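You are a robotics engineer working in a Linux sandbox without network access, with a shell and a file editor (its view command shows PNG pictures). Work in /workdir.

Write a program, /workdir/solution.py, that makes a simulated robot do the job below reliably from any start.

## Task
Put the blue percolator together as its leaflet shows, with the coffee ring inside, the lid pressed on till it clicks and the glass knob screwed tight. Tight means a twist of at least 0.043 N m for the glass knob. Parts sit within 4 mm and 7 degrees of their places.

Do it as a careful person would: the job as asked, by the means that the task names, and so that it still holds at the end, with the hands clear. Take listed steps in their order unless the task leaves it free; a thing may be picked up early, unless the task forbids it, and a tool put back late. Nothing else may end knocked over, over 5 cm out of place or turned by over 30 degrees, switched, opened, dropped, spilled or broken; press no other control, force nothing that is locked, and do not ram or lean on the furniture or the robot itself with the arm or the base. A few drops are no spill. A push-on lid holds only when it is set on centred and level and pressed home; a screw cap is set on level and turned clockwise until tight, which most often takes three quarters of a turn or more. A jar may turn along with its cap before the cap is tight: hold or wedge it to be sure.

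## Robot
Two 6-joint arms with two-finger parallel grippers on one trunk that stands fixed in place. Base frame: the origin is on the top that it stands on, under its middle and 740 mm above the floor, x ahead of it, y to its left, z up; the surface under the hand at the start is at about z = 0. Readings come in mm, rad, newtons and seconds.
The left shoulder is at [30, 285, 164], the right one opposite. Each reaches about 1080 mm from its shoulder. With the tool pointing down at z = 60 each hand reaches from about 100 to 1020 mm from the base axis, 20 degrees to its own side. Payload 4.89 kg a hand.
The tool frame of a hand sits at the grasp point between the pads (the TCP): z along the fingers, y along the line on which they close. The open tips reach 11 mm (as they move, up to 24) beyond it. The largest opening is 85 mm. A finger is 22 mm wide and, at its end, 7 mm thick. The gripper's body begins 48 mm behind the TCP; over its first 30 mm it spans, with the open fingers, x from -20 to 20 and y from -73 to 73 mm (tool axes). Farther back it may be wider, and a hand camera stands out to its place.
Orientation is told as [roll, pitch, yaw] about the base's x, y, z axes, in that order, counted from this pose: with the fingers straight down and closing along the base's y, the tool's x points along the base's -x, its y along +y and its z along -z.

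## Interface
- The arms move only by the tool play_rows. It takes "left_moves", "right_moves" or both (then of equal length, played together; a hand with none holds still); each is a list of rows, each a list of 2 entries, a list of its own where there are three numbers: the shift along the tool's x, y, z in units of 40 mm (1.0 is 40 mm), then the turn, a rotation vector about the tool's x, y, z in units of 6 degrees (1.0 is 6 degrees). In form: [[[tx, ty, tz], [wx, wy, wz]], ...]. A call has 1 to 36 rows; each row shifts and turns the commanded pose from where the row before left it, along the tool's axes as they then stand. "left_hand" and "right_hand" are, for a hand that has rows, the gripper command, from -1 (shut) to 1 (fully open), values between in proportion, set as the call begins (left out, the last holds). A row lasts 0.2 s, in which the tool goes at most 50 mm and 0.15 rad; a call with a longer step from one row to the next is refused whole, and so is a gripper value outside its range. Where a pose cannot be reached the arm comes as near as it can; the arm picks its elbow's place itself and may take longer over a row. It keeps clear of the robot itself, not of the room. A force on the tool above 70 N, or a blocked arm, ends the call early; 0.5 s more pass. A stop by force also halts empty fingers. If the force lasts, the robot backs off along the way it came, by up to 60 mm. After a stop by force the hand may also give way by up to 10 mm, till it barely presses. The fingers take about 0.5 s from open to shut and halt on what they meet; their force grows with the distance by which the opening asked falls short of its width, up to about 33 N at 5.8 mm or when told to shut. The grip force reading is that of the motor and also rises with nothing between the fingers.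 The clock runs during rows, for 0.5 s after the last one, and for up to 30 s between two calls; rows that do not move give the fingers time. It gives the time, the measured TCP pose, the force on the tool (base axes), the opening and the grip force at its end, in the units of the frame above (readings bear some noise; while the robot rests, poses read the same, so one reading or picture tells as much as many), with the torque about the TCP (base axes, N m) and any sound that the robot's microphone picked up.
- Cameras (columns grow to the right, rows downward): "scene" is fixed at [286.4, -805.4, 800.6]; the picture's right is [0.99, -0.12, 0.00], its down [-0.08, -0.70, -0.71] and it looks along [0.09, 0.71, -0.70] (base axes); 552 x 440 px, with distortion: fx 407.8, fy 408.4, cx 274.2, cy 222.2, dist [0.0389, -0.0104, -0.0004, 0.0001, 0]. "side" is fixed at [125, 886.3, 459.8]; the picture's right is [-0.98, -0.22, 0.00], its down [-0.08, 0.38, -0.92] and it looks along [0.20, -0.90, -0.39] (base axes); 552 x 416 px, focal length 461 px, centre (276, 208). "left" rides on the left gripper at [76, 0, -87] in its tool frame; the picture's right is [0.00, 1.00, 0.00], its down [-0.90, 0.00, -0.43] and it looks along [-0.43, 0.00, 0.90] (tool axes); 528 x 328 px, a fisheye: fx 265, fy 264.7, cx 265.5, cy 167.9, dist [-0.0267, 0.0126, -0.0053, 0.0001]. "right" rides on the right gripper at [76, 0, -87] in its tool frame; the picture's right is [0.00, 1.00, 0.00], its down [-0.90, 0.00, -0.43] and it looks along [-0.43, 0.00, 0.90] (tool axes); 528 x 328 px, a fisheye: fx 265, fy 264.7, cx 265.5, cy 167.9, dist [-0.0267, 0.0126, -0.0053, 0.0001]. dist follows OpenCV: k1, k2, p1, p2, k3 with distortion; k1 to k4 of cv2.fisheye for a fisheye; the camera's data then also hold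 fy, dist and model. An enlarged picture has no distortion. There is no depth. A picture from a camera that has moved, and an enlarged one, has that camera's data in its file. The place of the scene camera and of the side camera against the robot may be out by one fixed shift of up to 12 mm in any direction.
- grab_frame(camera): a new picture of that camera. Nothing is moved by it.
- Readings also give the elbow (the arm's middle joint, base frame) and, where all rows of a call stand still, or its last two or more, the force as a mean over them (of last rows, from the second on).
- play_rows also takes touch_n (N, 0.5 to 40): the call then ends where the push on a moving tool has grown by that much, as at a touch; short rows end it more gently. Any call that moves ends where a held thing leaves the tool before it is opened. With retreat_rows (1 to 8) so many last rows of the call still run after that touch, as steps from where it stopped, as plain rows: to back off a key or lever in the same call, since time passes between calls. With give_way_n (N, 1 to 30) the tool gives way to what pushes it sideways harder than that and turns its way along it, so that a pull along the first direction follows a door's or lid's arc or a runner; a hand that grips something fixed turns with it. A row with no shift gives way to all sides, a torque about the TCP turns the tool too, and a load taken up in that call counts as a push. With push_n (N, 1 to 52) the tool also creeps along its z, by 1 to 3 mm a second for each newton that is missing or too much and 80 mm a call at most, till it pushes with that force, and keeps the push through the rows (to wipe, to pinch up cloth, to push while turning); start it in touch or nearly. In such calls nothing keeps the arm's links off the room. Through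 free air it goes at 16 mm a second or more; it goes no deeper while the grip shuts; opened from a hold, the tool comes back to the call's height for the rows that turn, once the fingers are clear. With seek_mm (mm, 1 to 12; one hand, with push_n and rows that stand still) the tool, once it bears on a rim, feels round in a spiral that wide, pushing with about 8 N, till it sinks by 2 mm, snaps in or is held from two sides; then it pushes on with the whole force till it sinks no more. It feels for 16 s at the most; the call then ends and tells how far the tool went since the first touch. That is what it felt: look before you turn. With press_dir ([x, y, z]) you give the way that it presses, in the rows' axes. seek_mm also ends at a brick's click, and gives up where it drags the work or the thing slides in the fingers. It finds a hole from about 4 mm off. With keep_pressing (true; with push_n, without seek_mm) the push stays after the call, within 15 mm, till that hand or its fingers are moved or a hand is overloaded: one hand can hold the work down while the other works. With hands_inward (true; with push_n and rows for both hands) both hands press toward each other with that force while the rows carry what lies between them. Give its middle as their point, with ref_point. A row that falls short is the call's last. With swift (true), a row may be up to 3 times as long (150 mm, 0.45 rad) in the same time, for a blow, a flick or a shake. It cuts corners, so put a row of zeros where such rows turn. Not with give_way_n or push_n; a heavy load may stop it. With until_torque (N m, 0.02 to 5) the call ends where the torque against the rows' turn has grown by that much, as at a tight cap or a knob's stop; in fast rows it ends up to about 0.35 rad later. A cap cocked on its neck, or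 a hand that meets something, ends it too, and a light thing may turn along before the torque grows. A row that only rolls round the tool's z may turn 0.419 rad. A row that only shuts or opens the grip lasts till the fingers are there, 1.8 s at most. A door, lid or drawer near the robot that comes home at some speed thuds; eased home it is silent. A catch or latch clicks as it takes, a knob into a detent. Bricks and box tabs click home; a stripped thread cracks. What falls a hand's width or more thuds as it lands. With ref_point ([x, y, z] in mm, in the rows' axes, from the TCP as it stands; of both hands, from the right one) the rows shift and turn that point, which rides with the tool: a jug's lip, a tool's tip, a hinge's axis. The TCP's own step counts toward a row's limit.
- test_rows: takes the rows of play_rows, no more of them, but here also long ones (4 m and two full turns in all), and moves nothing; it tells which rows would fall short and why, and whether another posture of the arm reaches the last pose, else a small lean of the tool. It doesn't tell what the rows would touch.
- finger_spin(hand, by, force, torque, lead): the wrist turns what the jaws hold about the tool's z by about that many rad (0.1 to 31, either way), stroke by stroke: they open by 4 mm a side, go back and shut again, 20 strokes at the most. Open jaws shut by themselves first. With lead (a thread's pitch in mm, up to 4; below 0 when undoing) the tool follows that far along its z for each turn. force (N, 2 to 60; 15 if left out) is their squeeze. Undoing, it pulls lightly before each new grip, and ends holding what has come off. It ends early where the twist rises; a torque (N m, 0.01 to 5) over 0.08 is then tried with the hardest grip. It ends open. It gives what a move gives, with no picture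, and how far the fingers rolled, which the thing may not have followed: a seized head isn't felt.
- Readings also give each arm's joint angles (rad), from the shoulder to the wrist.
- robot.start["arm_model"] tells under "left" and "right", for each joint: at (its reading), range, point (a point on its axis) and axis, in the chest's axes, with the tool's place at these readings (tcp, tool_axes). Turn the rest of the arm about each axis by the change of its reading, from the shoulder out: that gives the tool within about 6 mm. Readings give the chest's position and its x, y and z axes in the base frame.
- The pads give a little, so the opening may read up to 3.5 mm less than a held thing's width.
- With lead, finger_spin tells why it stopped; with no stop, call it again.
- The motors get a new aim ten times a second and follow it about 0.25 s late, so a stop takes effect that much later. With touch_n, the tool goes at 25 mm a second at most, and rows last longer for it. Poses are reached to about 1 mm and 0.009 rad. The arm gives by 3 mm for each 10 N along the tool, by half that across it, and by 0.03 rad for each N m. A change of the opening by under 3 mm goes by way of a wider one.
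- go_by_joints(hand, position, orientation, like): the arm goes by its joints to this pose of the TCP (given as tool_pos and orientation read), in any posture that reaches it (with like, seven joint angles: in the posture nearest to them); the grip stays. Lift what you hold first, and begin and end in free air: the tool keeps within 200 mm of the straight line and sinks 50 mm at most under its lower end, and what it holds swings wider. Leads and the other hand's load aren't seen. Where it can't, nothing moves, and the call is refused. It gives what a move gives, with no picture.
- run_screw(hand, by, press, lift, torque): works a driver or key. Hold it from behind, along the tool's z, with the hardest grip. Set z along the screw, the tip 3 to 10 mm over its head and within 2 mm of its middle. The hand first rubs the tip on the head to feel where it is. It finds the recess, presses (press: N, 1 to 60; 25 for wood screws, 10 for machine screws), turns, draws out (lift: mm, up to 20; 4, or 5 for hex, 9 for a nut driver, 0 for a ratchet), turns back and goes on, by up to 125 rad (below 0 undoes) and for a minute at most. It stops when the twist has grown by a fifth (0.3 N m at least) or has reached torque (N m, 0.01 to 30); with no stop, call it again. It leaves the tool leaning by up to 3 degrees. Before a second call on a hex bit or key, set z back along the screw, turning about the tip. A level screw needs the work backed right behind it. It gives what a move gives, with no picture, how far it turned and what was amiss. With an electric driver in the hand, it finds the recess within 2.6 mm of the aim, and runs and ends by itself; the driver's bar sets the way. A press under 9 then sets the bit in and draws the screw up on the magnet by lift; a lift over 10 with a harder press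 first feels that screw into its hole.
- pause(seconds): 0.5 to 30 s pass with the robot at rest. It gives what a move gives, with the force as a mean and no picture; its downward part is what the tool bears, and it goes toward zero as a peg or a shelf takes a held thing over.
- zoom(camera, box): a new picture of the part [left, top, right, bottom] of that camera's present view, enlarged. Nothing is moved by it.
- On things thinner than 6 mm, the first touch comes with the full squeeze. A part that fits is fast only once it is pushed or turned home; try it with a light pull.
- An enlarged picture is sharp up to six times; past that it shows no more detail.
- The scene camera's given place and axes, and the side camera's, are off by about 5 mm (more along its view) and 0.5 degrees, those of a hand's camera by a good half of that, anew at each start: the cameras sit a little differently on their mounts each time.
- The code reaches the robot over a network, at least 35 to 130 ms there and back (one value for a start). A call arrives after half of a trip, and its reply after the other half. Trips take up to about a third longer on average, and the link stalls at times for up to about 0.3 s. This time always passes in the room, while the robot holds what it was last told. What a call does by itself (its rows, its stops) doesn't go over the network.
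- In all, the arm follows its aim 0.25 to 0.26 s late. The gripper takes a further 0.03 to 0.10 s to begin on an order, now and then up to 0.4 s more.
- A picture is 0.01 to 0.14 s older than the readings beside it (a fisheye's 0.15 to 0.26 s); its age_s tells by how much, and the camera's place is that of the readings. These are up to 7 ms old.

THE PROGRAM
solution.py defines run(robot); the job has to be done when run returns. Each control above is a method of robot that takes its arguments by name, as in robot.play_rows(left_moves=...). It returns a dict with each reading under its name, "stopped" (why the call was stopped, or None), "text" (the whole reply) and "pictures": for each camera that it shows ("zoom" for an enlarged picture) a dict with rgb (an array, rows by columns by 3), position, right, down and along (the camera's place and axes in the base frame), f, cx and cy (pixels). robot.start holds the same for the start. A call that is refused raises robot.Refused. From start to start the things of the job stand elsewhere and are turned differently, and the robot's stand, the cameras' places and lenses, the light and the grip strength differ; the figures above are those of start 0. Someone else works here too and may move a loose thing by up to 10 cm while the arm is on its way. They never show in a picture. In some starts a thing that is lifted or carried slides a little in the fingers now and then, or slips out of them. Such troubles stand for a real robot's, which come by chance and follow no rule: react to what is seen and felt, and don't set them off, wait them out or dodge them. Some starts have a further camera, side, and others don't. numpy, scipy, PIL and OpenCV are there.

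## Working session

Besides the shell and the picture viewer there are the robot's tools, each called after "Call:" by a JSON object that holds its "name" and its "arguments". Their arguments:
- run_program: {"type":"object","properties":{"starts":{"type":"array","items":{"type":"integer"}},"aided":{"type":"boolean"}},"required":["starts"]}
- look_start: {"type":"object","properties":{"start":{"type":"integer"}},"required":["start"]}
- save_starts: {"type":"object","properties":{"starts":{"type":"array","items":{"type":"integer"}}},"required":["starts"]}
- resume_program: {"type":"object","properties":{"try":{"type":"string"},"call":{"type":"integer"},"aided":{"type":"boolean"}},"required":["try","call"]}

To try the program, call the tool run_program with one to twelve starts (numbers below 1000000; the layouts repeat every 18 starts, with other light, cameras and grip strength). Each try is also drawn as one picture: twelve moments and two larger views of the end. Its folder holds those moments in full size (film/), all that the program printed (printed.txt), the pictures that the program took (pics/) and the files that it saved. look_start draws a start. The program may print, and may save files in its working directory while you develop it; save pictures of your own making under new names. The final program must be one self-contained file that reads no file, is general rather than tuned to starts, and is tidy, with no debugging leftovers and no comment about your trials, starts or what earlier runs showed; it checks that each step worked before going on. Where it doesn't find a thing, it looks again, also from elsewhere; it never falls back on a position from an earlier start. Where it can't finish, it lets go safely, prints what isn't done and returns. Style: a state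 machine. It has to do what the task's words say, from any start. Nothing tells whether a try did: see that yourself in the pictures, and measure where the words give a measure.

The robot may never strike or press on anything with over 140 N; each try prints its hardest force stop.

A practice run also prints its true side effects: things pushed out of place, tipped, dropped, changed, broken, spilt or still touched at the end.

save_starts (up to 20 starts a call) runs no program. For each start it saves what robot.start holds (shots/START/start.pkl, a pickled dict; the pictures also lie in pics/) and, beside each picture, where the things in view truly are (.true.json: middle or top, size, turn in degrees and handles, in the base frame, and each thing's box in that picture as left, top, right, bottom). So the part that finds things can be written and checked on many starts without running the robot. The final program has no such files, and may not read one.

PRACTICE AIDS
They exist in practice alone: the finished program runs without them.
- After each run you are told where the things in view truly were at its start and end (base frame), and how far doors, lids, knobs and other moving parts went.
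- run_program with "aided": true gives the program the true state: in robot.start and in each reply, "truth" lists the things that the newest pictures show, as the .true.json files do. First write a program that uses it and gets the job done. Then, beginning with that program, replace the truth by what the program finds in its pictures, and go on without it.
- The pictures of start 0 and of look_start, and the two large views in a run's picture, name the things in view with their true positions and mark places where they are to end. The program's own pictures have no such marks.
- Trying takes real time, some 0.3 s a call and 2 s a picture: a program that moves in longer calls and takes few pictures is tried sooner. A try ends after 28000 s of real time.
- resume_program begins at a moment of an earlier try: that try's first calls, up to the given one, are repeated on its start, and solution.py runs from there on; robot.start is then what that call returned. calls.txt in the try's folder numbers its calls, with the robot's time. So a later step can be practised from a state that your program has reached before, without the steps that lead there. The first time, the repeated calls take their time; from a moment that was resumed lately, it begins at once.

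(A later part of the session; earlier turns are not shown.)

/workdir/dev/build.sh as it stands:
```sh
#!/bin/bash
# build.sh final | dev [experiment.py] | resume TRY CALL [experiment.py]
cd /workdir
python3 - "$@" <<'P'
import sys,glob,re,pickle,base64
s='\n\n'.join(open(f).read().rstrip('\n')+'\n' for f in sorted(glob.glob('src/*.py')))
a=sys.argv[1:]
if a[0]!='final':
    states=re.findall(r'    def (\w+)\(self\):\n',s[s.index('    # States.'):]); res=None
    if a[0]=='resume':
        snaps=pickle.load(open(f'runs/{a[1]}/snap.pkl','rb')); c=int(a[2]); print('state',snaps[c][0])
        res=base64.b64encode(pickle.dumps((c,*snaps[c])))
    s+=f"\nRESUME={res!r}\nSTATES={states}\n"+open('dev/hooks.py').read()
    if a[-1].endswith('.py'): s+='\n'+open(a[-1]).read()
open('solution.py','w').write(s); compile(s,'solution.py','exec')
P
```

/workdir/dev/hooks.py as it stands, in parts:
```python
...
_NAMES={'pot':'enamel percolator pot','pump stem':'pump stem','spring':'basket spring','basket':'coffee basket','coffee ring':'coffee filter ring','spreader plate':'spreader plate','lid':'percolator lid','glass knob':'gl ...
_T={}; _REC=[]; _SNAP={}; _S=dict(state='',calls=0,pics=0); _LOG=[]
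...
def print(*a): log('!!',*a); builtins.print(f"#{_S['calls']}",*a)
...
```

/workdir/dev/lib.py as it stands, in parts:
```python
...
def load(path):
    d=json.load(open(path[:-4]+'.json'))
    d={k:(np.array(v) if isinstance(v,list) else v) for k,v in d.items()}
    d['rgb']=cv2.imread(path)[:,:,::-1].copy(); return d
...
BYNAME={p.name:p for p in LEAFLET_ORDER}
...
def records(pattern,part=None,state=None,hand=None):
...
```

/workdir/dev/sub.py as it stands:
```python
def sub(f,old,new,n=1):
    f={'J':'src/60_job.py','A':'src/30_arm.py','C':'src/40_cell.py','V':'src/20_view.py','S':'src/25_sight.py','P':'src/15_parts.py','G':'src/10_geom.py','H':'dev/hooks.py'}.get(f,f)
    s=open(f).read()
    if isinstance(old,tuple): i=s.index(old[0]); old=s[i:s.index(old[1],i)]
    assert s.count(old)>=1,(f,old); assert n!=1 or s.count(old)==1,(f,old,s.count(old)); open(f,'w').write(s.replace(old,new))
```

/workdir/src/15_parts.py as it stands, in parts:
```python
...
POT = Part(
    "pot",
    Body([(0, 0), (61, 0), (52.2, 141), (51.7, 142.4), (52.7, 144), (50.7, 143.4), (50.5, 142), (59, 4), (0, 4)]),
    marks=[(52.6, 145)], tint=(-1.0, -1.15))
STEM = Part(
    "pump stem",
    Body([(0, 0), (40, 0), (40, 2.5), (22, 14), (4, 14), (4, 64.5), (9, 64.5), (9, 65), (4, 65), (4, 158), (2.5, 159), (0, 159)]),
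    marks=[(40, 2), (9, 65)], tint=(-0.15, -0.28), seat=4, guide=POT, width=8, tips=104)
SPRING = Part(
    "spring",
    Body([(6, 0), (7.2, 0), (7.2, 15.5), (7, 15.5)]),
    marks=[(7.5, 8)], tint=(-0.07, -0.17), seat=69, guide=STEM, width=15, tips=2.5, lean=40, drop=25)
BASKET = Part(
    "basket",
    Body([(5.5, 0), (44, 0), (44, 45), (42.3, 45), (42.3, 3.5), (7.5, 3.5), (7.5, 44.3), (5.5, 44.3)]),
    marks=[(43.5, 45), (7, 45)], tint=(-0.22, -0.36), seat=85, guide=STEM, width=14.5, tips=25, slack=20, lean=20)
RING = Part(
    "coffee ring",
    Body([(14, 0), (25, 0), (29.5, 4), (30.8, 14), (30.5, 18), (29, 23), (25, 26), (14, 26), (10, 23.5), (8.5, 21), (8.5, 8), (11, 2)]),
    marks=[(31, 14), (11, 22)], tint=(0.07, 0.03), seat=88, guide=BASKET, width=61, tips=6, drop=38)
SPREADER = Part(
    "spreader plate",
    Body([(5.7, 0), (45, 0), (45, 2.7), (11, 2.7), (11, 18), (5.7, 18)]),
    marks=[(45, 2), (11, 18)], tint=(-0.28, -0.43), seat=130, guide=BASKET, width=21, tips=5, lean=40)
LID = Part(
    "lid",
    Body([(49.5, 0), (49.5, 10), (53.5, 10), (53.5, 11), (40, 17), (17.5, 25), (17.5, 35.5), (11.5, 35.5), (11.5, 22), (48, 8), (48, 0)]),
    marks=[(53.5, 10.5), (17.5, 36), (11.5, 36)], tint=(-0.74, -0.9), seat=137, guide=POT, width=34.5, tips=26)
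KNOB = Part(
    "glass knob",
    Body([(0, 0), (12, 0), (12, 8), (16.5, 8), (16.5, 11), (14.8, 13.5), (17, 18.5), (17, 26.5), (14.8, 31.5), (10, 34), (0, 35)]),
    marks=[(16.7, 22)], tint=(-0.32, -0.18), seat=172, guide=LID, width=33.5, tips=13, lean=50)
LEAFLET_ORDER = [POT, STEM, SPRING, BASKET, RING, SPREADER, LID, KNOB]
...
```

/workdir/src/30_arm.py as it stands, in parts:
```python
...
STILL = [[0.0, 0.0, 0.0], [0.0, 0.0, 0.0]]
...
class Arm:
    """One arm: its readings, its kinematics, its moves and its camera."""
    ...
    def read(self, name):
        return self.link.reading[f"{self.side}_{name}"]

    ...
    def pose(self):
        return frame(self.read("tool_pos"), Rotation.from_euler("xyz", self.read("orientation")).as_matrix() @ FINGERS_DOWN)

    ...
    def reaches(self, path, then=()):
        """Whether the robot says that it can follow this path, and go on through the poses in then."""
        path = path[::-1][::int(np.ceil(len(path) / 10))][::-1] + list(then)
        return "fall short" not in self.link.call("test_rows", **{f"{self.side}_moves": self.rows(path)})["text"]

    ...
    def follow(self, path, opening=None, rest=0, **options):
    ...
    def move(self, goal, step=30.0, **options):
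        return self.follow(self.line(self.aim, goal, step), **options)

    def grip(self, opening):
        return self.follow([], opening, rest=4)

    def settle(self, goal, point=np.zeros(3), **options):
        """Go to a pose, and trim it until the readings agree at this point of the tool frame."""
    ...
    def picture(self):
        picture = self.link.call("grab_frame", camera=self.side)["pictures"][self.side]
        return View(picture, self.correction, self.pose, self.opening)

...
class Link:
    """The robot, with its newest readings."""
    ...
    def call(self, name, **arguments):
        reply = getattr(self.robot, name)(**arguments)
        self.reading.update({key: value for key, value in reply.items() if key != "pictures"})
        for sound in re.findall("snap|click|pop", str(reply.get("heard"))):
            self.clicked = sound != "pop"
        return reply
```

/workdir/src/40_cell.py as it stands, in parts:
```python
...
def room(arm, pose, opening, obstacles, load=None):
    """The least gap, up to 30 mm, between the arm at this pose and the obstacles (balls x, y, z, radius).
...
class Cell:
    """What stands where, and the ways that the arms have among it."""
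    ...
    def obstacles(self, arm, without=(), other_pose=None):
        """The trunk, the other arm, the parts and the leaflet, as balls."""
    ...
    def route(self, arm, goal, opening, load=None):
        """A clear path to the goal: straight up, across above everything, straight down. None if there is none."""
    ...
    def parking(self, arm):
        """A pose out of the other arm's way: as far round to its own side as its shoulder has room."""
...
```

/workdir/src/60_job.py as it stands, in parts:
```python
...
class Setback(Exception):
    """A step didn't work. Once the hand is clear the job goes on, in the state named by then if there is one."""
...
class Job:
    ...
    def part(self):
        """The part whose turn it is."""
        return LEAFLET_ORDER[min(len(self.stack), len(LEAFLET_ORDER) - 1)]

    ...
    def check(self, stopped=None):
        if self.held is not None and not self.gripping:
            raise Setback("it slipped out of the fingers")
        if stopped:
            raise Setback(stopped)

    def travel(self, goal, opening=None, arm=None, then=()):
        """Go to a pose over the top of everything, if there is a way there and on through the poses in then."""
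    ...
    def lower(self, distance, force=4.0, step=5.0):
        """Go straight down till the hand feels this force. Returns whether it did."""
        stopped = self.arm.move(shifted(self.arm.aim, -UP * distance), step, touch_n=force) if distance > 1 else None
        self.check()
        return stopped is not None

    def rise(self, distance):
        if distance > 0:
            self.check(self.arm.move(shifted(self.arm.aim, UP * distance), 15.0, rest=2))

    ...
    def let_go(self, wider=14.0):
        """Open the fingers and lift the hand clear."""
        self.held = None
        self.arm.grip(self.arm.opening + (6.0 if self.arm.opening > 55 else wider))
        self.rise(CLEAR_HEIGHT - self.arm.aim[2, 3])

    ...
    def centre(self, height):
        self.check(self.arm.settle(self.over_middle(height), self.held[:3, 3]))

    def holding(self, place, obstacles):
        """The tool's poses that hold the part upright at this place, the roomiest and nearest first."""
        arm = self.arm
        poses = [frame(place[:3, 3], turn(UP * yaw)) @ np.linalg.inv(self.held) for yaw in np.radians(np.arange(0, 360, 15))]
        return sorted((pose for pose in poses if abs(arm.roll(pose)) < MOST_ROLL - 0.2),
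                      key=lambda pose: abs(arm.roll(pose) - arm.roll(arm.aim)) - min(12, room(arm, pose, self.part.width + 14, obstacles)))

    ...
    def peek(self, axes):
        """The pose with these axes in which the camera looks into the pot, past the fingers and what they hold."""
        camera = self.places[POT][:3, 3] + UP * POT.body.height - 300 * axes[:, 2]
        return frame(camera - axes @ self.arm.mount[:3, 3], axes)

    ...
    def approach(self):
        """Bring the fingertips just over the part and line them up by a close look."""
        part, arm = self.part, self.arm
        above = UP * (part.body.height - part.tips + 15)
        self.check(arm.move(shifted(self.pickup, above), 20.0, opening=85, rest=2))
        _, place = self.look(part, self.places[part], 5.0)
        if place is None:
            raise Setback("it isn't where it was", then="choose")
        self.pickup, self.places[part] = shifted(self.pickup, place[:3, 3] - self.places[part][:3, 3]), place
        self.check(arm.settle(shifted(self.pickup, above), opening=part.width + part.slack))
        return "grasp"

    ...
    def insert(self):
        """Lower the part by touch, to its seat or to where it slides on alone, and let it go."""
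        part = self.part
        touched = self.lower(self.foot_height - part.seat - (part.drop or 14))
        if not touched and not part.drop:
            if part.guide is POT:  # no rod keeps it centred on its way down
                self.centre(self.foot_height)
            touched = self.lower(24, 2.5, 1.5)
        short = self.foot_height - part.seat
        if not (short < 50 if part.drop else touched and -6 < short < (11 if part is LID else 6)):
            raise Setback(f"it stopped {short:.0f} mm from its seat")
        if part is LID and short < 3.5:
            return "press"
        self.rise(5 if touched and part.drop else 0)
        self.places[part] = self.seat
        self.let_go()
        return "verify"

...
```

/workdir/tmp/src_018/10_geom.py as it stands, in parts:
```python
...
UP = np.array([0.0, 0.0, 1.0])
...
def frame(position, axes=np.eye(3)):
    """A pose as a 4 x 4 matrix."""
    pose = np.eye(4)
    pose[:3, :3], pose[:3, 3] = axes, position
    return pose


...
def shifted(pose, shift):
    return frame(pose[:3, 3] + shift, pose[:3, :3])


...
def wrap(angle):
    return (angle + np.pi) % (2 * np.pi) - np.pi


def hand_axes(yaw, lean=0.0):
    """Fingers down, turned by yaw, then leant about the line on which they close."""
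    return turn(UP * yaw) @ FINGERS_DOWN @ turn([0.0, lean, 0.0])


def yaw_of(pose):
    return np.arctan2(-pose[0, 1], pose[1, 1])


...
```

```bash
cd /workdir; grep -n -B8 -A22 "passed its limit at 70 N (the" runs/028_start57/log.txt | cut -c1-190; echo; grep -n -B16 -A32 "sits askew" runs/028_start51/log.txt | cut -c1-190
```

```text
43-   #87 fit pump stem q=0.86 moved=[0.2, 0.0, 0.0] tilt=0.0 err=[-0.5, -0.6, 0.0] true tilt 0
44-#87 t=133 advance pump stem
45-#87 t=133 choose spring
46-    left lean 10 roll -2.6
47-#89 t=142 find spring
48-   #90 fit spring q=0.65 moved=[2.7, -1.6, 0.0] tilt=0.0 err=[-1.3, -0.6, 0.0] true tilt 0
49-#90 t=142 approach spring
50-   #91 p=[240.1, 88.5, 107.7] F=[0.6, 0.5, 0.3] Tz=0.03 w=85.2 row 8 (left hand): the force on the tool passed it 
51:!! spring, approach: stopped in row 8 (left hand): the force on the tool passed its limit at 70 N (the readings are from after the stop); the commanded pose is now the measured one
52-#91 t=145 recover spring
53-#93 t=150 choose spring
54-    left lean 10 roll -2.6
55-#95 t=156 find spring
56-   #96 fit spring q=0.66 moved=[-0.0, -0.3, 0.0] tilt=0.0 err=[-1.3, -0.8, 0.0] true tilt 0
57-#96 t=156 approach spring
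58-   #98 fit spring q=0.65 moved=[0.4, 0.4, 0.0] tilt=0.0 err=[-0.9, -0.4, 0.0] true tilt 0
59-#102 t=164 grasp spring
60-   #103 p=[240.3, 88.8, 28.8] F=[-0.4, 0.4, 0.7] Tz=0.01 w=39.0 None 
61-#106 t=169 carry spring
62-   #109 fit pot q=0.76 moved=[2.1, -3.9, 0.0] tilt=0.0 err=[-0.4, 0.0, 0.0] true tilt 0
63-   #109 fit pump stem q=0.89 moved=[-0.8, 1.3, 0.0] tilt=0.0 err=[-1.2, -0.2, 0.0] true tilt 0
64-#109 t=174 align spring
65-   #111 fit spring in hand q=0.55 moved=[-0.0, -0.0, 0.3] tilt=0.1 err=[-0.5, 0.4, 0.2] true tilt 0
66-   #112 fit pot q=0.68 moved=[-0.2, 0.1, 0.0] tilt=0.0 err=[-0.6, 0.1, 0.0] true tilt 0
67-#113 t=179 insert spring
68-   #114 p=[254.7, -28.9, 123.5] F=[0.8, -0.2, 0.5] Tz=0.02 w=15.2 None 
69-#116 t=187 verify spring
70-   #118 fit spring q=0.68 moved=[-0.2, -1.0, 0.0] tilt=0.0 err=[-0.4, -0.2, 0.0] true tilt 0
71-#118 t=189 advance spring
72-#118 t=189 choose basket
73-    left lean 0 roll 0.0

138-   #222 fit lid q=0.84 moved=[0.0, 0.5, 0.0] tilt=0.0 err=[-1.6, -1.3, 0.0] true tilt 0
139-#227 t=340 grasp lid
140-   #228 p=[207.8, -365.6, 52.4] F=[-0.4, -0.4, -1.1] Tz=-0.04 w=59.1 None 
141-#232 t=347 carry lid
142-   #235 fit pot q=0.76 moved=[0.6, -1.6, 0.0] tilt=0.0 err=[-0.6, -1.8, 0.0] true tilt 0
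143-#235 t=353 align lid
144-   #237 fit lid in hand q=0.74 moved=[-1.3, 0.7, -0.3] tilt=0.3 err=[-1.1, -1.0, 0.4] true tilt 1
145-   #238 fit pot q=0.85 moved=[-0.1, 0.8, 0.0] tilt=0.0 err=[-0.7, -1.0, 0.0] true tilt 0
146-#241 t=359 insert lid
147-   #242 p=[303.1, -13.4, 201.9] F=[-0.3, 0.7, -0.4] Tz=0.02 w=35.0 None 
148-   #244 p=[303.2, -13.8, 195.0] F=[0.7, 0.4, -0.8] Tz=-0.02 w=35.0 row 7 (right hand): TOUCH as was asked; the comman 
149-#246 t=367 verify lid
150-   #248 fit lid q=0.41 NO moved=[-0.8, 1.1, 0.0] tilt=0.0 err=[-1.6, 0.7, 2.0] true tilt 5
151-   #251 fit lid q=0.43 NO moved=[-0.8, 0.2, 0.0] tilt=0.0 err=[-1.6, -0.2, 2.0] true tilt 5
152-   #254 fit lid q=0.42 NO moved=[-0.8, 0.5, 0.0] tilt=0.0 err=[-1.5, 0.1, 2.0] true tilt 5
153-   #254 fit lid q=0.78 moved=[0.0, -1.1, 0.0] tilt=4.5 err=[-0.8, -1.5, 5.0] true tilt 5
154:!! lid, verify: it sits askew
155-#254 t=376 recover lid
156-#255 t=379 choose lid
157-    right lean 1 roll -0.3
158-#257 t=382 find lid
159-   #258 fit lid q=0.77 moved=[0.5, -0.1, 0.0] tilt=4.5 err=[-0.3, -1.5, 5.0] true tilt 5
160-#258 t=382 approach lid
161-   #260 fit lid q=0.72 moved=[-0.0, -0.2, 0.0] tilt=4.5 err=[-0.3, -1.8, 5.0] true tilt 5
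162-#262 t=387 grasp lid
163-   #263 p=[303.9, -15.0, 188.2] F=[0.2, 0.1, 0.2] Tz=0.04 w=58.1 None 
164-!! lid, grasp: it slipped out of the fingers
165-#267 t=393 recover lid
166-#269 t=396 verify lid
167-   #271 fit lid q=0.80 moved=[0.4, 0.8, 0.0] tilt=0.0 err=[-0.4, -0.5, -1.0] true tilt 0
168-#271 t=398 press lid
169-   #274 fit lid q=0.72 moved=[-0.2, 0.4, 0.0] tilt=0.0 err=[-0.6, -0.1, -1.0] true tilt 0
170-   #277 p=[303.9, -15.9, 185.2] F=[0.1, 0.3, 0.3] Tz=-0.02 w=58.3 None 
171-   #280 p=[303.8, -15.7, 185.0] F=[-0.7, -0.6, 0.8] Tz=-0.03 w=34.4 row 11 (right hand): TOUCH as was asked; the comma snap
172-#283 t=414 advance lid
173-#283 t=414 choose glass knob
174-    right lean 0 roll -0.0
175-#285 t=418 find glass knob
176-   #286 fit glass knob q=0.61 moved=[1.0, -3.6, 0.0] tilt=0.0 err=[-0.0, -0.6, 0.0] true tilt 0
177-#286 t=418 approach glass knob
178-   #288 fit glass knob q=0.63 moved=[-0.2, 0.4, 0.0] tilt=0.0 err=[-0.2, -0.2, 0.0] true tilt 0
179-#290 t=424 grasp glass knob
180-   #291 p=[313.0, -287.1, 36.8] F=[-0.2, -0.1, -0.9] Tz=-0.01 w=57.4 None 
181-#294 t=429 carry glass knob
182-   #297 fit lid q=0.82 moved=[-0.1, 0.5, 0.0] tilt=0.0 err=[-1.1, -0.4, 0.0] true tilt 0
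183-#297 t=434 align glass knob
184-   #299 fit glass knob in hand q=0.66 moved=[0.0, 0.2, -1.3] tilt=0.1 err=[-0.5, -0.1, -0.6] true tilt 0
185-   #300 fit lid q=0.83 moved=[0.2, -0.1, 0.0] tilt=0.0 err=[-0.8, -0.5, 0.0] true tilt 0
186-#301 t=439 insert glass knob
```

```bash
cd /workdir && for s in 54 61 62; do grep -n -B5 -A14 "slipped" runs/028_start$s/log.txt | grep -v "true \[.*tilt 0 $" | cut -c1-170; echo; done;  python3 - <<'P'
exec(open('dev/lib.py').read())
for r in records('028*',hand=True):
    if r['truth'] is None: continue
    dz=r['truth'][2]-r['place'][2,3]
    if abs(dz)>2.5 or abs(r['pose'][2,3]-r['truth'][2])>2.5: print(r['run'],r['call'],r['state'],r['part'],round(dz,1),'q',round(r['q'],2),'err',(r['pose'][:3,3]-r['truth']).round(1),r['tilt'])
P
```

```text
26-   #48 fit pump stem q=0.79 moved=[0.3, -0.1, 0.0] tilt=0.0 err=[-0.4, -0.7, 0.0] true tilt 0
27-#49 t=84 grasp pump stem
28-   #50 p=[212.0, 62.8, 127.4] F=[0.6, 0.1, 0.7] Tz=0.0 w=32.7 None 
29-#53 t=91 carry pump stem
30-   #55 p=[294.8, -36.8, 332.3] F=[0.9, 0.4, -0.4] Tz=0.0 w=0.1 row 12 (left hand): the held thing left the tool;  thud
31:!! pump stem, carry: it slipped out of the fingers
32-#55 t=94 recover pump stem
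33-#56 t=96 choose pump stem
34-#56 t=96 survey pump stem
35-    pot [ 426. -202.] [0.31] true [ 424. -202.    0.] tilt 0 (-177, -178.0)
43-    cpu 20
44-#76 t=124 choose pump stem
45-    left lean 0 roll -0.2

134-   #210 fit lid q=0.84 moved=[0.3, 0.0, 0.0] tilt=0.0 err=[-1.9, 0.4, 0.0] true tilt 0
135-#214 t=347 grasp lid
136-   #215 p=[220.4, -444.9, 51.9] F=[0.2, -0.7, -0.3] Tz=-0.01 w=57.9 None 
137-#218 t=352 carry lid
138-   #220 p=[221.4, -444.3, 240.8] F=[0.0, 0.3, 0.3] Tz=-0.02 w=0.0 row 8 (right hand): the held thing left the tool;  
139:!! lid, carry: it slipped out of the fingers
140-#220 t=355 recover lid
141-#222 t=358 choose lid
142-#222 t=358 survey lid
145-#244 t=393 choose lid
146-    right lean 20 roll 0.9
147-#246 t=402 find lid
148-   #247 fit lid q=0.81 moved=[2.1, 0.9, 0.0] tilt=0.0 err=[-1.9, -0.1, 0.0] true tilt 0
149-#247 t=402 approach lid
150-   #249 fit lid q=0.84 moved=[0.0, 0.2, 0.0] tilt=0.0 err=[-1.9, 0.0, 0.0] true tilt 0
151-#250 t=407 grasp lid
152-   #251 p=[221.1, -445.5, 51.4] F=[-0.3, -0.6, 0.1] Tz=0.02 w=58.4 None 
153-#254 t=412 carry lid

77-   #115 fit basket q=0.74 moved=[0.1, -0.2, 0.0] tilt=0.0 err=[1.1, -0.3, 0.0] true tilt 0
78-#118 t=193 grasp basket
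79-   #119 p=[410.5, 122.7, 48.5] F=[-0.1, 1.1, -0.3] Tz=0.0 w=34.8 None 
80-#125 t=201 carry basket
81-   #127 p=[403.2, 107.2, 257.7] F=[0.3, 0.8, -0.3] Tz=-0.02 w=0.4 row 9 (left hand): the held thing left the tool; t thud
82:!! basket, carry: it slipped out of the fingers
83-#127 t=204 recover basket
84-#129 t=207 choose basket
85-#129 t=207 survey basket
91-    cpu 13
92-#149 t=236 choose basket
93-    left lean 0 roll -0.2
94-#153 t=261 find basket
95-   #154 fit basket q=0.83 moved=[0.8, 2.1, 0.0] tilt=0.0 err=[1.8, -0.9, 0.0] true tilt 0
96-#154 t=261 approach basket

028_start56 89 align spring 0.1 q 0.49 err [ 0.4 -0.3 -4.7] 0
028_start60 85 align spring 0.9 q 0.47 err [ 0.7 -0.1 -2.5] 1
```

```bash
cd /workdir && python3 - <<'P'
exec(open('dev/lib.py').read())
class R: start=pickle.load(open('shots/3/start.pkl','rb'))
link=Link(R); arms=[Arm(link,'left'),Arm(link,'right')]; arm=arms[0]
S=pickle.load(open('runs/028_start57/snap.pkl','rb'))
for c in (90,96):
    z=pickle.loads(S[c][1]); cell=Cell(arms); cell.places.update({BYNAME[n]:w for n,w in z['places'].items()})
    pick=z['d']['pickup']; print(S[c][0],np.degrees(yaw_of(pick)),pick[:3,3], cell.places[POT][:3,3],np.degrees(np.arctan2(cell.places[POT][1,0],cell.places[POT][0,0])))
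    ob=cell.obstacles(arm,[SPRING],cell.parking(arms[1]))
    for op in (39,85): print(op,[round(room(arm,shifted(pick,UP*r),op,ob),1) for r in (0,28,40,50,60,75,100,150)])
P
grep -h -A4 "insert lid" runs/02[68]*/log.txt | grep -c "verify lid"; grep -h -A4 "insert lid" runs/02[68]*/log.txt | grep -c "press lid"; sed -n 88,94p runs/028_start57/calls.txt; ls runs/028_start57/film
```

```text
approach 165.0 [240.05316171  89.15592893  28.03091478] [256.25  -25.625   0.   ] -90.00000000000001
39 [np.float64(7.5), np.float64(10.2), np.float64(10.9), np.float64(11.6), np.float64(11.5), np.float64(8.2), np.float64(10.5), np.float64(15.4)]
85 [np.float64(0.9), np.float64(0.6), np.float64(0.8), np.float64(0.9), np.float64(1.0), np.float64(0.5), np.float64(6.4), np.float64(24.0)]
approach 165.0 [240.01409921  88.88249143  28.03091478] [256.25  -25.625   0.   ] -90.00000000000001
39 [np.float64(7.4), np.float64(9.9), np.float64(10.7), np.float64(11.3), np.float64(11.4), np.float64(8.1), np.float64(10.5), np.float64(15.3)]
85 [np.float64(0.7), np.float64(0.6), np.float64(0.8), np.float64(0.7), np.float64(0.9), np.float64(0.4), np.float64(6.3), np.float64(24.0)]
5
15
88 137.5 s test_rows
89 142.5 s play_rows
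90 142.6 s zoom
91 145.3 s play_rows
92 146.7 s play_rows
93 149.9 s play_rows
94 154.1 s test_rows
00_0s.png
01_24s.png
02_64s.png
03_81s.png
04_108s.png
05_143s.png
06_184s.png
07_232s.png
08_294s.png
09_347s.png
10_431s.png
11_533s.png
```

```bash
cd /workdir && python3 - <<'P'
exec(open('dev/sub.py').read())
sub('J','''        self.check(arm.move(shifted(self.pickup, above), 20.0, opening=85, rest=2))
''','''        arm.grip(part.width + part.slack)
        self.check(arm.move(shifted(self.pickup, above), 5.0, rest=2, touch_n=8.0))
''')
sub('J','self.check(arm.settle(shifted(self.pickup, above), opening=part.width + part.slack))','self.check(arm.settle(shifted(self.pickup, above)))')
P
cat > dev/e_seek.py <<'P'
def before(j,state):
    if state=='choose': LEAFLET_ORDER[:]=[POT,LID,KNOB]
    if state=='insert' and j.part is LID:
        arm=j.arm; rng=np.random.default_rng(int(j.link.reading['t']*10)); a=rng.uniform(0,6.28); off=2.6*np.array([np.cos(a),np.sin(a),0])
        j.places[POT]=shifted(j.places[POT],off); j.centre(LID.seat+14)
        t=j.lower(24,2.5,1.5); print('yaw',np.degrees(wrap(a-yaw_of(arm.aim))).round(),'lean',np.degrees(np.arcsin(arm.aim[2,0])).round(),'touch',t,'short',(j.foot_height-LID.seat).round(1),arm.pose[:3,3].round(1))
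        r=j.link.call('play_rows',**{arm.side+'_moves':[STILL]*3},push_n=20,seek_mm=4,press_dir=(-UP@arm.pose[:3,:3]).tolist())
        print(r['stopped'],r.get('heard'),arm.pose[:3,3].round(1),arm.read('ft_force'),arm.opening,'short',(j.foot_height-LID.seat).round(1),'t',r['t']); print(r['text'][:420])
        arm.aim=arm.pose; j.let_go(); arm.picture(); print(_T[_NAMES['lid']],_T[_NAMES['pot']])
        return 'end'
P
dev/build.sh dev dev/e_seek.py
```

```text
(no output)
```

Call:
{"name": "run_program", "arguments": {"starts": [51,54,55,57], "aided": true}}

```text
start 51: the program ran to its end; ended at 133 s after 80 calls; force stops 0; side effects: none; picture: runs/029_start51/film.png
truly, at the start (base frame, mm): enamel percolator pot middle [313.0, -24.0, 73.0], turned -58.0 degrees; pump stem middle [135.0, 133.0, 80.0], turned 0.0 degrees; basket spring middle [283.0, 339.0, 8.0], turned -62.0 degrees; coffee basket middle [264.0, 241.0, 23.0], turned 41.0 degrees; coffee filter ring middle [390.0, 288.0, 13.0], turned -54.0 degrees; spreader plate middle [115.0, -127.0, 9.0], turned 27.0 degrees; percolator lid middle [206.0, -369.0, 18.0], turned -178.0 degrees; glass knob middle [313.0, -287.0, 18.0], turned 27.0 degrees; percolator leaflet middle [577.0, 49.0, 133.0], turned -90.0 degrees
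truly, at the end (base frame, mm): enamel percolator pot middle [314.0, -26.0, 73.0], turned -55.0 degrees; pump stem middle [135.0, 133.0, 80.0], turned 0.0 degrees; coffee basket middle [264.0, 241.0, 23.0], turned 41.0 degrees; coffee filter ring middle [390.0, 288.0, 13.0], turned -54.0 degrees; spreader plate middle [115.0, -127.0, 9.0], turned 27.0 degrees; percolator lid middle [306.0, -15.0, 155.0], turned -124.0 degrees; glass knob middle [313.0, -287.0, 18.0], turned 27.0 degrees; percolator leaflet middle [577.0, 49.0, 133.0], turned -90.0 degrees; burner cap middle [390.0, 810.0, 8.0], turned -90.0 degrees; red knob middle [305.0, 810.0, 14.0], turned -40.0 degrees; small grate middle [390.0, 940.0, 21.0], turned -88.0 degrees; red knob middle [220.0, 810.0, 14.0], turned -155.0 degrees; small grate middle [220.0, 940.0, 21.0], turned -92.0 degrees
#76 yaw -54.0 lean 30.0 touch True short 6.5 [308.7  -6.6 194.8]
#77 stopped in row 3 (right hand): it sank and bears again, or is held from two sides; the commanded pose is now the measured one snap [307.7  -9.6 187.4] [0.6, 0.5, -2.1] 34.4 short -1.0 t 129.6
#77 t: 129.6
left_tool_pos: [358.9, 818.8, 401.1]
left_orientation: [0.002, 0.0, 1.201]
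left_ft_force: [0.0, -0.4, 0.0]
left_mean force: [0.08, -0.04, 0.02]
left_torque: [-0.03, -0.05, 0.01]
left_gripper_width: 85.3
left_grasp_force: 0.1
left_joint angles: [-1.199, -0.019, 0.0, 1.452, 1.433, 1.573, 0.002]
left_elbow: [62.6, 410.6, 586.2]
right_tool_pos: [307.7, -9.6, 187.4]
right_orientation: [-0.007, 0.52, 1.313]
right_
#80 {'name': 'percolator lid', 'centre': [306.0, -15.0, 155.0], 'size': [107.0, 107.0, 36.0], 'yaw': -124.0, 'tilt': 0, 'foot_top_z': [137.0, 173.0]} {'name': 'enamel percolator pot', 'centre': [314.0, -26.0, 73.0], 'size': [188.0, 122.0, 145.0], 'yaw': -55.0, 'tilt': 0, 'foot_top_z': [0.0, 145.0]}
sounds snap snap calls 80 pics 19 real 214

start 54: the program ran to its end; ended at 118 s after 71 calls; force stops 0; side effects: none; picture: runs/029_start54/film.png
truly, at the start (base frame, mm): enamel percolator pot middle [411.0, -202.0, 73.0], turned -178.0 degrees; pump stem middle [212.0, 64.0, 80.0], turned 154.0 degrees; basket spring middle [320.0, 429.0, 8.0], turned 142.0 degrees; coffee basket middle [353.0, -59.0, 23.0], turned -22.0 degrees; coffee filter ring middle [403.0, 212.0, 13.0], turned -110.0 degrees; spreader plate middle [216.0, -85.0, 9.0], turned 114.0 degrees; percolator lid middle [353.0, -435.0, 18.0], turned -64.0 degrees; glass knob middle [117.0, -252.0, 18.0], turned -83.0 degrees; percolator leaflet middle [633.0, 45.0, 133.0], turned -92.0 degrees
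truly, at the end (base frame, mm): enamel percolator pot middle [408.0, -200.0, 73.0], turned 179.0 degrees; pump stem middle [212.0, 64.0, 80.0], turned 154.0 degrees; basket spring middle [320.0, 429.0, 8.0], turned 142.0 degrees; coffee basket middle [353.0, -59.0, 23.0], turned -22.0 degrees; coffee filter ring middle [403.0, 212.0, 13.0], turned -110.0 degrees; spreader plate middle [216.0, -85.0, 9.0], turned 114.0 degrees; percolator lid middle [422.0, -200.0, 155.0], turned -20.0 degrees; glass knob middle [117.0, -252.0, 18.0], turned -83.0 degrees; percolator leaflet middle [633.0, 45.0, 133.0], turned -92.0 degrees; small grate middle [440.0, 890.0, 21.0], turned -88.0 degrees; small grate middle [270.0, 890.0, 21.0], turned -92.0 degrees; red knob middle [355.0, 760.0, 14.0], turned -40.0 degrees; red knob middle [270.0, 760.0, 14.0], turned -155.0 degrees; burner cap middle [440.0, 760.0, 8.0], turned -90.0 degrees
#67 yaw 165.0 lean 0.0 touch True short 6.1 [ 424.  -201.6  191.5]
#68 stopped in row 3 (right hand): it sank and bears again, or is held from two sides; the commanded pose is now the measured one snap [ 423.4 -199.6  184.7] [-0.9, -0.2, 1.3] 35.0 short -0.7 t 114.1
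#68 t: 114.1
left_tool_pos: [359.7, 819.5, 402.5]
left_orientation: [-0.004, 0.0, 1.196]
left_ft_force: [-0.4, -0.6, -0.3]
left_mean force: [0.07, 0.09, -0.02]
left_torque: [-0.04, -0.01, 0.01]
left_gripper_width: 85.0
left_grasp_force: 0.1
left_joint angles: [-1.201, -0.017, 0.0, 1.445, 1.429, 1.567, -0.005]
left_elbow: [63.4, 413.1, 588.6]
right_tool_pos: [423.4, -199.6, 184.7]
right_orientation: [0.0, 0.002, 0.272]
ri
#71 {'name': 'percolator lid', 'centre': [422.0, -200.0, 155.0], 'size': [107.0, 107.0, 36.0], 'yaw': -20.0, 'tilt': 0, 'foot_top_z': [137.0, 173.0]} {'name': 'enamel percolator pot', 'centre': [408.0, -200.0, 73.0], 'size': [188.0, 122.0, 145.0], 'yaw': 179.0, 'tilt': 0, 'foot_top_z': [0.0, 145.0]}
sounds snap snap calls 71 pics 19 real 191

start 55: the program ran to its end; ended at 123 s after 76 calls; force stops 0; side effects: none; picture: runs/029_start55/film.png
truly, at the start (base frame, mm): enamel percolator pot middle [376.0, 129.0, 73.0], turned 113.0 degrees; pump stem middle [250.0, 395.0, 80.0], turned -64.0 degrees; basket spring middle [188.0, 131.0, 8.0], turned 122.0 degrees; coffee basket middle [493.0, 464.0, 23.0], turned 51.0 degrees; coffee filter ring middle [147.0, 244.0, 13.0], turned 51.0 degrees; spreader plate middle [143.0, -244.0, 9.0], turned -98.0 degrees; percolator lid middle [414.0, -300.0, 18.0], turned -23.0 degrees; glass knob middle [325.0, -66.0, 18.0], turned 165.0 degrees; percolator leaflet middle [640.0, 120.0, 133.0], turned -93.0 degrees
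truly, at the end (base frame, mm): enamel percolator pot middle [376.0, 128.0, 73.0], turned 113.0 degrees; pump stem middle [250.0, 395.0, 80.0], turned -64.0 degrees; basket spring middle [188.0, 131.0, 8.0], turned 122.0 degrees; coffee basket middle [493.0, 464.0, 23.0], turned 51.0 degrees; coffee filter ring middle [147.0, 244.0, 13.0], turned 51.0 degrees; spreader plate middle [143.0, -244.0, 9.0], turned -98.0 degrees; percolator lid middle [381.0, 115.0, 155.0], turned 28.0 degrees; glass knob middle [325.0, -66.0, 18.0], turned 165.0 degrees; percolator leaflet middle [640.0, 120.0, 133.0], turned -93.0 degrees; burner cap middle [440.0, 860.0, 8.0], turned -90.0 degrees; red knob middle [355.0, 860.0, 14.0], turned -40.0 degrees
#72 yaw -73.0 lean -0.0 touch True short 6.8 [383.4 115.7 193.5]
#73 stopped in row 3 (right hand): it sank and bears again, or is held from two sides; the commanded pose is now the measured one snap [381.2 115.2 184.8] [-1.3, -1.5, 1.5] 34.1 short -1.9 t 119.1
#73 t: 119.1
left_tool_pos: [462.3, 712.1, 399.9]
left_orientation: [-0.002, -0.002, 0.899]
left_ft_force: [-0.3, -0.6, -0.5]
left_mean force: [-0.1, -0.04, 0.11]
left_torque: [0.0, 0.03, 0.0]
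left_gripper_width: 85.5
left_grasp_force: 0.0
left_joint angles: [-0.901, -0.024, 0.0, 1.459, 1.438, 1.569, -0.003]
left_elbow: [60.9, 406.8, 589.3]
right_tool_pos: [381.2, 115.2, 184.8]
right_orientation: [0.0, -0.005, 0.773]
rig
#76 {'name': 'percolator lid', 'centre': [381.0, 115.0, 155.0], 'size': [107.0, 107.0, 36.0], 'yaw': 28.0, 'tilt': 0, 'foot_top_z': [137.0, 173.0]} {'name': 'enamel percolator pot', 'centre': [376.0, 128.0, 73.0], 'size': [188.0, 122.0, 145.0], 'yaw': 113.0, 'tilt': 0, 'foot_top_z': [0.0, 145.0]}
sounds snap snap calls 76 pics 19 real 199

start 57: the program ran to its end; ended at 119 s after 71 calls; force stops 0; side effects: none; picture: runs/029_start57/film.png
truly, at the start (base frame, mm): enamel percolator pot middle [257.0, -40.0, 73.0], turned -88.0 degrees; pump stem middle [474.0, 356.0, 80.0], turned -22.0 degrees; basket spring middle [244.0, 89.0, 8.0], turned -62.0 degrees; coffee basket middle [422.0, 170.0, 23.0], turned -31.0 degrees; coffee filter ring middle [72.0, 216.0, 13.0], turned 100.0 degrees; spreader plate middle [410.0, -277.0, 9.0], turned -107.0 degrees; percolator lid middle [194.0, -249.0, 18.0], turned -90.0 degrees; glass knob middle [360.0, -134.0, 18.0], turned -79.0 degrees; percolator leaflet middle [640.0, -18.0, 133.0], turned -89.0 degrees
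truly, at the end (base frame, mm): enamel percolator pot middle [258.0, -39.0, 73.0], turned -88.0 degrees; pump stem middle [474.0, 356.0, 80.0], turned -22.0 degrees; basket spring middle [244.0, 89.0, 8.0], turned -62.0 degrees; coffee basket middle [422.0, 170.0, 23.0], turned -31.0 degrees; coffee filter ring middle [72.0, 216.0, 13.0], turned 100.0 degrees; spreader plate middle [410.0, -277.0, 9.0], turned -107.0 degrees; percolator lid middle [257.0, -25.0, 155.0], turned -59.0 degrees; glass knob middle [360.0, -134.0, 18.0], turned -79.0 degrees; small grate middle [440.0, 890.0, 21.0], turned -88.0 degrees; small grate middle [270.0, 890.0, 21.0], turned -92.0 degrees; red knob middle [355.0, 760.0, 14.0], turned -40.0 degrees; red knob middle [270.0, 760.0, 14.0], turned -155.0 degrees; burner cap middle [440.0, 760.0, 8.0], turned -90.0 degrees; percolator leaflet middle [640.0, -18.0, 133.0], turned -89.0 degrees
#67 yaw 27.0 lean 10.0 touch True short 6.8 [259.3 -20.4 194.5]
#68 stopped in row 3 (right hand): it sank and bears again, or is held from two sides; the commanded pose is now the measured one snap [259.2 -22.  185.6] [-1.0, -0.1, 1.5] 34.8 short -2.0 t 115.0
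#68 t: 115.0
left_tool_pos: [359.7, 817.5, 399.7]
left_orientation: [0.002, 0.0, 1.199]
left_ft_force: [0.3, 0.1, -0.7]
left_mean force: [-0.03, -0.07, 0.03]
left_torque: [0.0, -0.01, 0.03]
left_gripper_width: 85.2
left_grasp_force: 0.0
left_joint angles: [-1.196, -0.021, 0.0, 1.457, 1.436, 1.573, 0.003]
left_elbow: [63.1, 408.0, 590.5]
right_tool_pos: [259.2, -22.0, 185.6]
right_orientation: [0.004, 0.18, 1.046]
right_f
#71 {'name': 'percolator lid', 'centre': [257.0, -25.0, 155.0], 'size': [107.0, 107.0, 36.0], 'yaw': -59.0, 'tilt': 0, 'foot_top_z': [137.0, 173.0]} {'name': 'enamel percolator pot', 'centre': [258.0, -39.0, 73.0], 'size': [188.0, 122.0, 145.0], 'yaw': -88.0, 'tilt': 0, 'foot_top_z': [0.0, 145.0]}
sounds snap snap calls 71 pics 19 real 197
```

```bash
cd /workdir && python3 - <<'P'
exec(open('dev/sub.py').read())
sub('J',('''        short = self.foot_height - part.seat
''','''        self.rise(5 if touched'''),'''        if touched and part.guide is POT and 3.5 < self.foot_height - part.seat < 12:
            self.arm.follow([], rest=3, push_n=20, seek_mm=4, press_dir=(-UP @ self.arm.pose[:3, :3]).tolist())
            self.check()
        short = self.foot_height - part.seat
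        if not (short < 50 if part.drop else touched and abs(short) < 6):
            raise Setback(f"it stopped {short:.0f} mm from its seat")
        if part is LID:
            return "press"
''')
P
cat > dev/e_drop.py <<'P'
_todo=[p for p in (SPRING,KNOB,SPREADER,RING,STEM,BASKET,LID) for _ in range(3 if p in (SPRING,KNOB,SPREADER) else 1)]
def before(j,state):
    if state=='survey' and _S.get('began'): _todo[:]=[p for p in _todo if p is not j.part]; return 'choose'
    if state=='choose':
        _S['began']=1; j.setbacks=[]
        if not _todo: return 'end'
        LEAFLET_ORDER[:]=[POT,_todo[0]]
    if state=='carry':
        arm,part=j.arm,j.part; _todo.pop(0); rng=np.random.default_rng(int(j.link.reading['t']*10))
        ob=j.cell.obstacles(arm); path=None
        for pose in j.holding(frame([*j.places[POT][:2,3],140]),ob):
            path=j.cell.route(arm,j.peek(pose[:3,:3]),arm.opening,j.load)
            if path and arm.reaches(path): break
        k=min(len(path)-3,int(rng.integers(6,12)))
        arm.follow(path[:k]); w=arm.opening; p0=(arm.pose@j.held)[:3,3]
        st=arm.follow(path[k:],opening=w+rng.uniform(0.6,1.2)); p1=(arm.pose@j.held)[:3,3]; heard=j.link.reading.get('heard')
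        j.held=None; arm.grip(85); arm.follow([],rest=10)
        j.travel(frame([p0[0]*.5+150,p0[1]*.7,420],hand_axes(0,.4)),85); arm.picture(); t=_T[_NAMES[part.name]]
        print(part.name,'from',p0.round(),'to',p1.round(),bool(st),heard,'->',t['centre'],'tilt',t['tilt'],'' if _NAMES[part.name] in _S['fresh'] else 'STALE')
        if t['tilt']<3 and t['foot_top_z'][0]<2: j.places[part]=frame([*t['centre'][:2],0])
        else: _todo[:]=[p for p in _todo if p is not part]
        return 'choose'
P
dev/build.sh dev dev/e_drop.py
```

```text
(no output)
```

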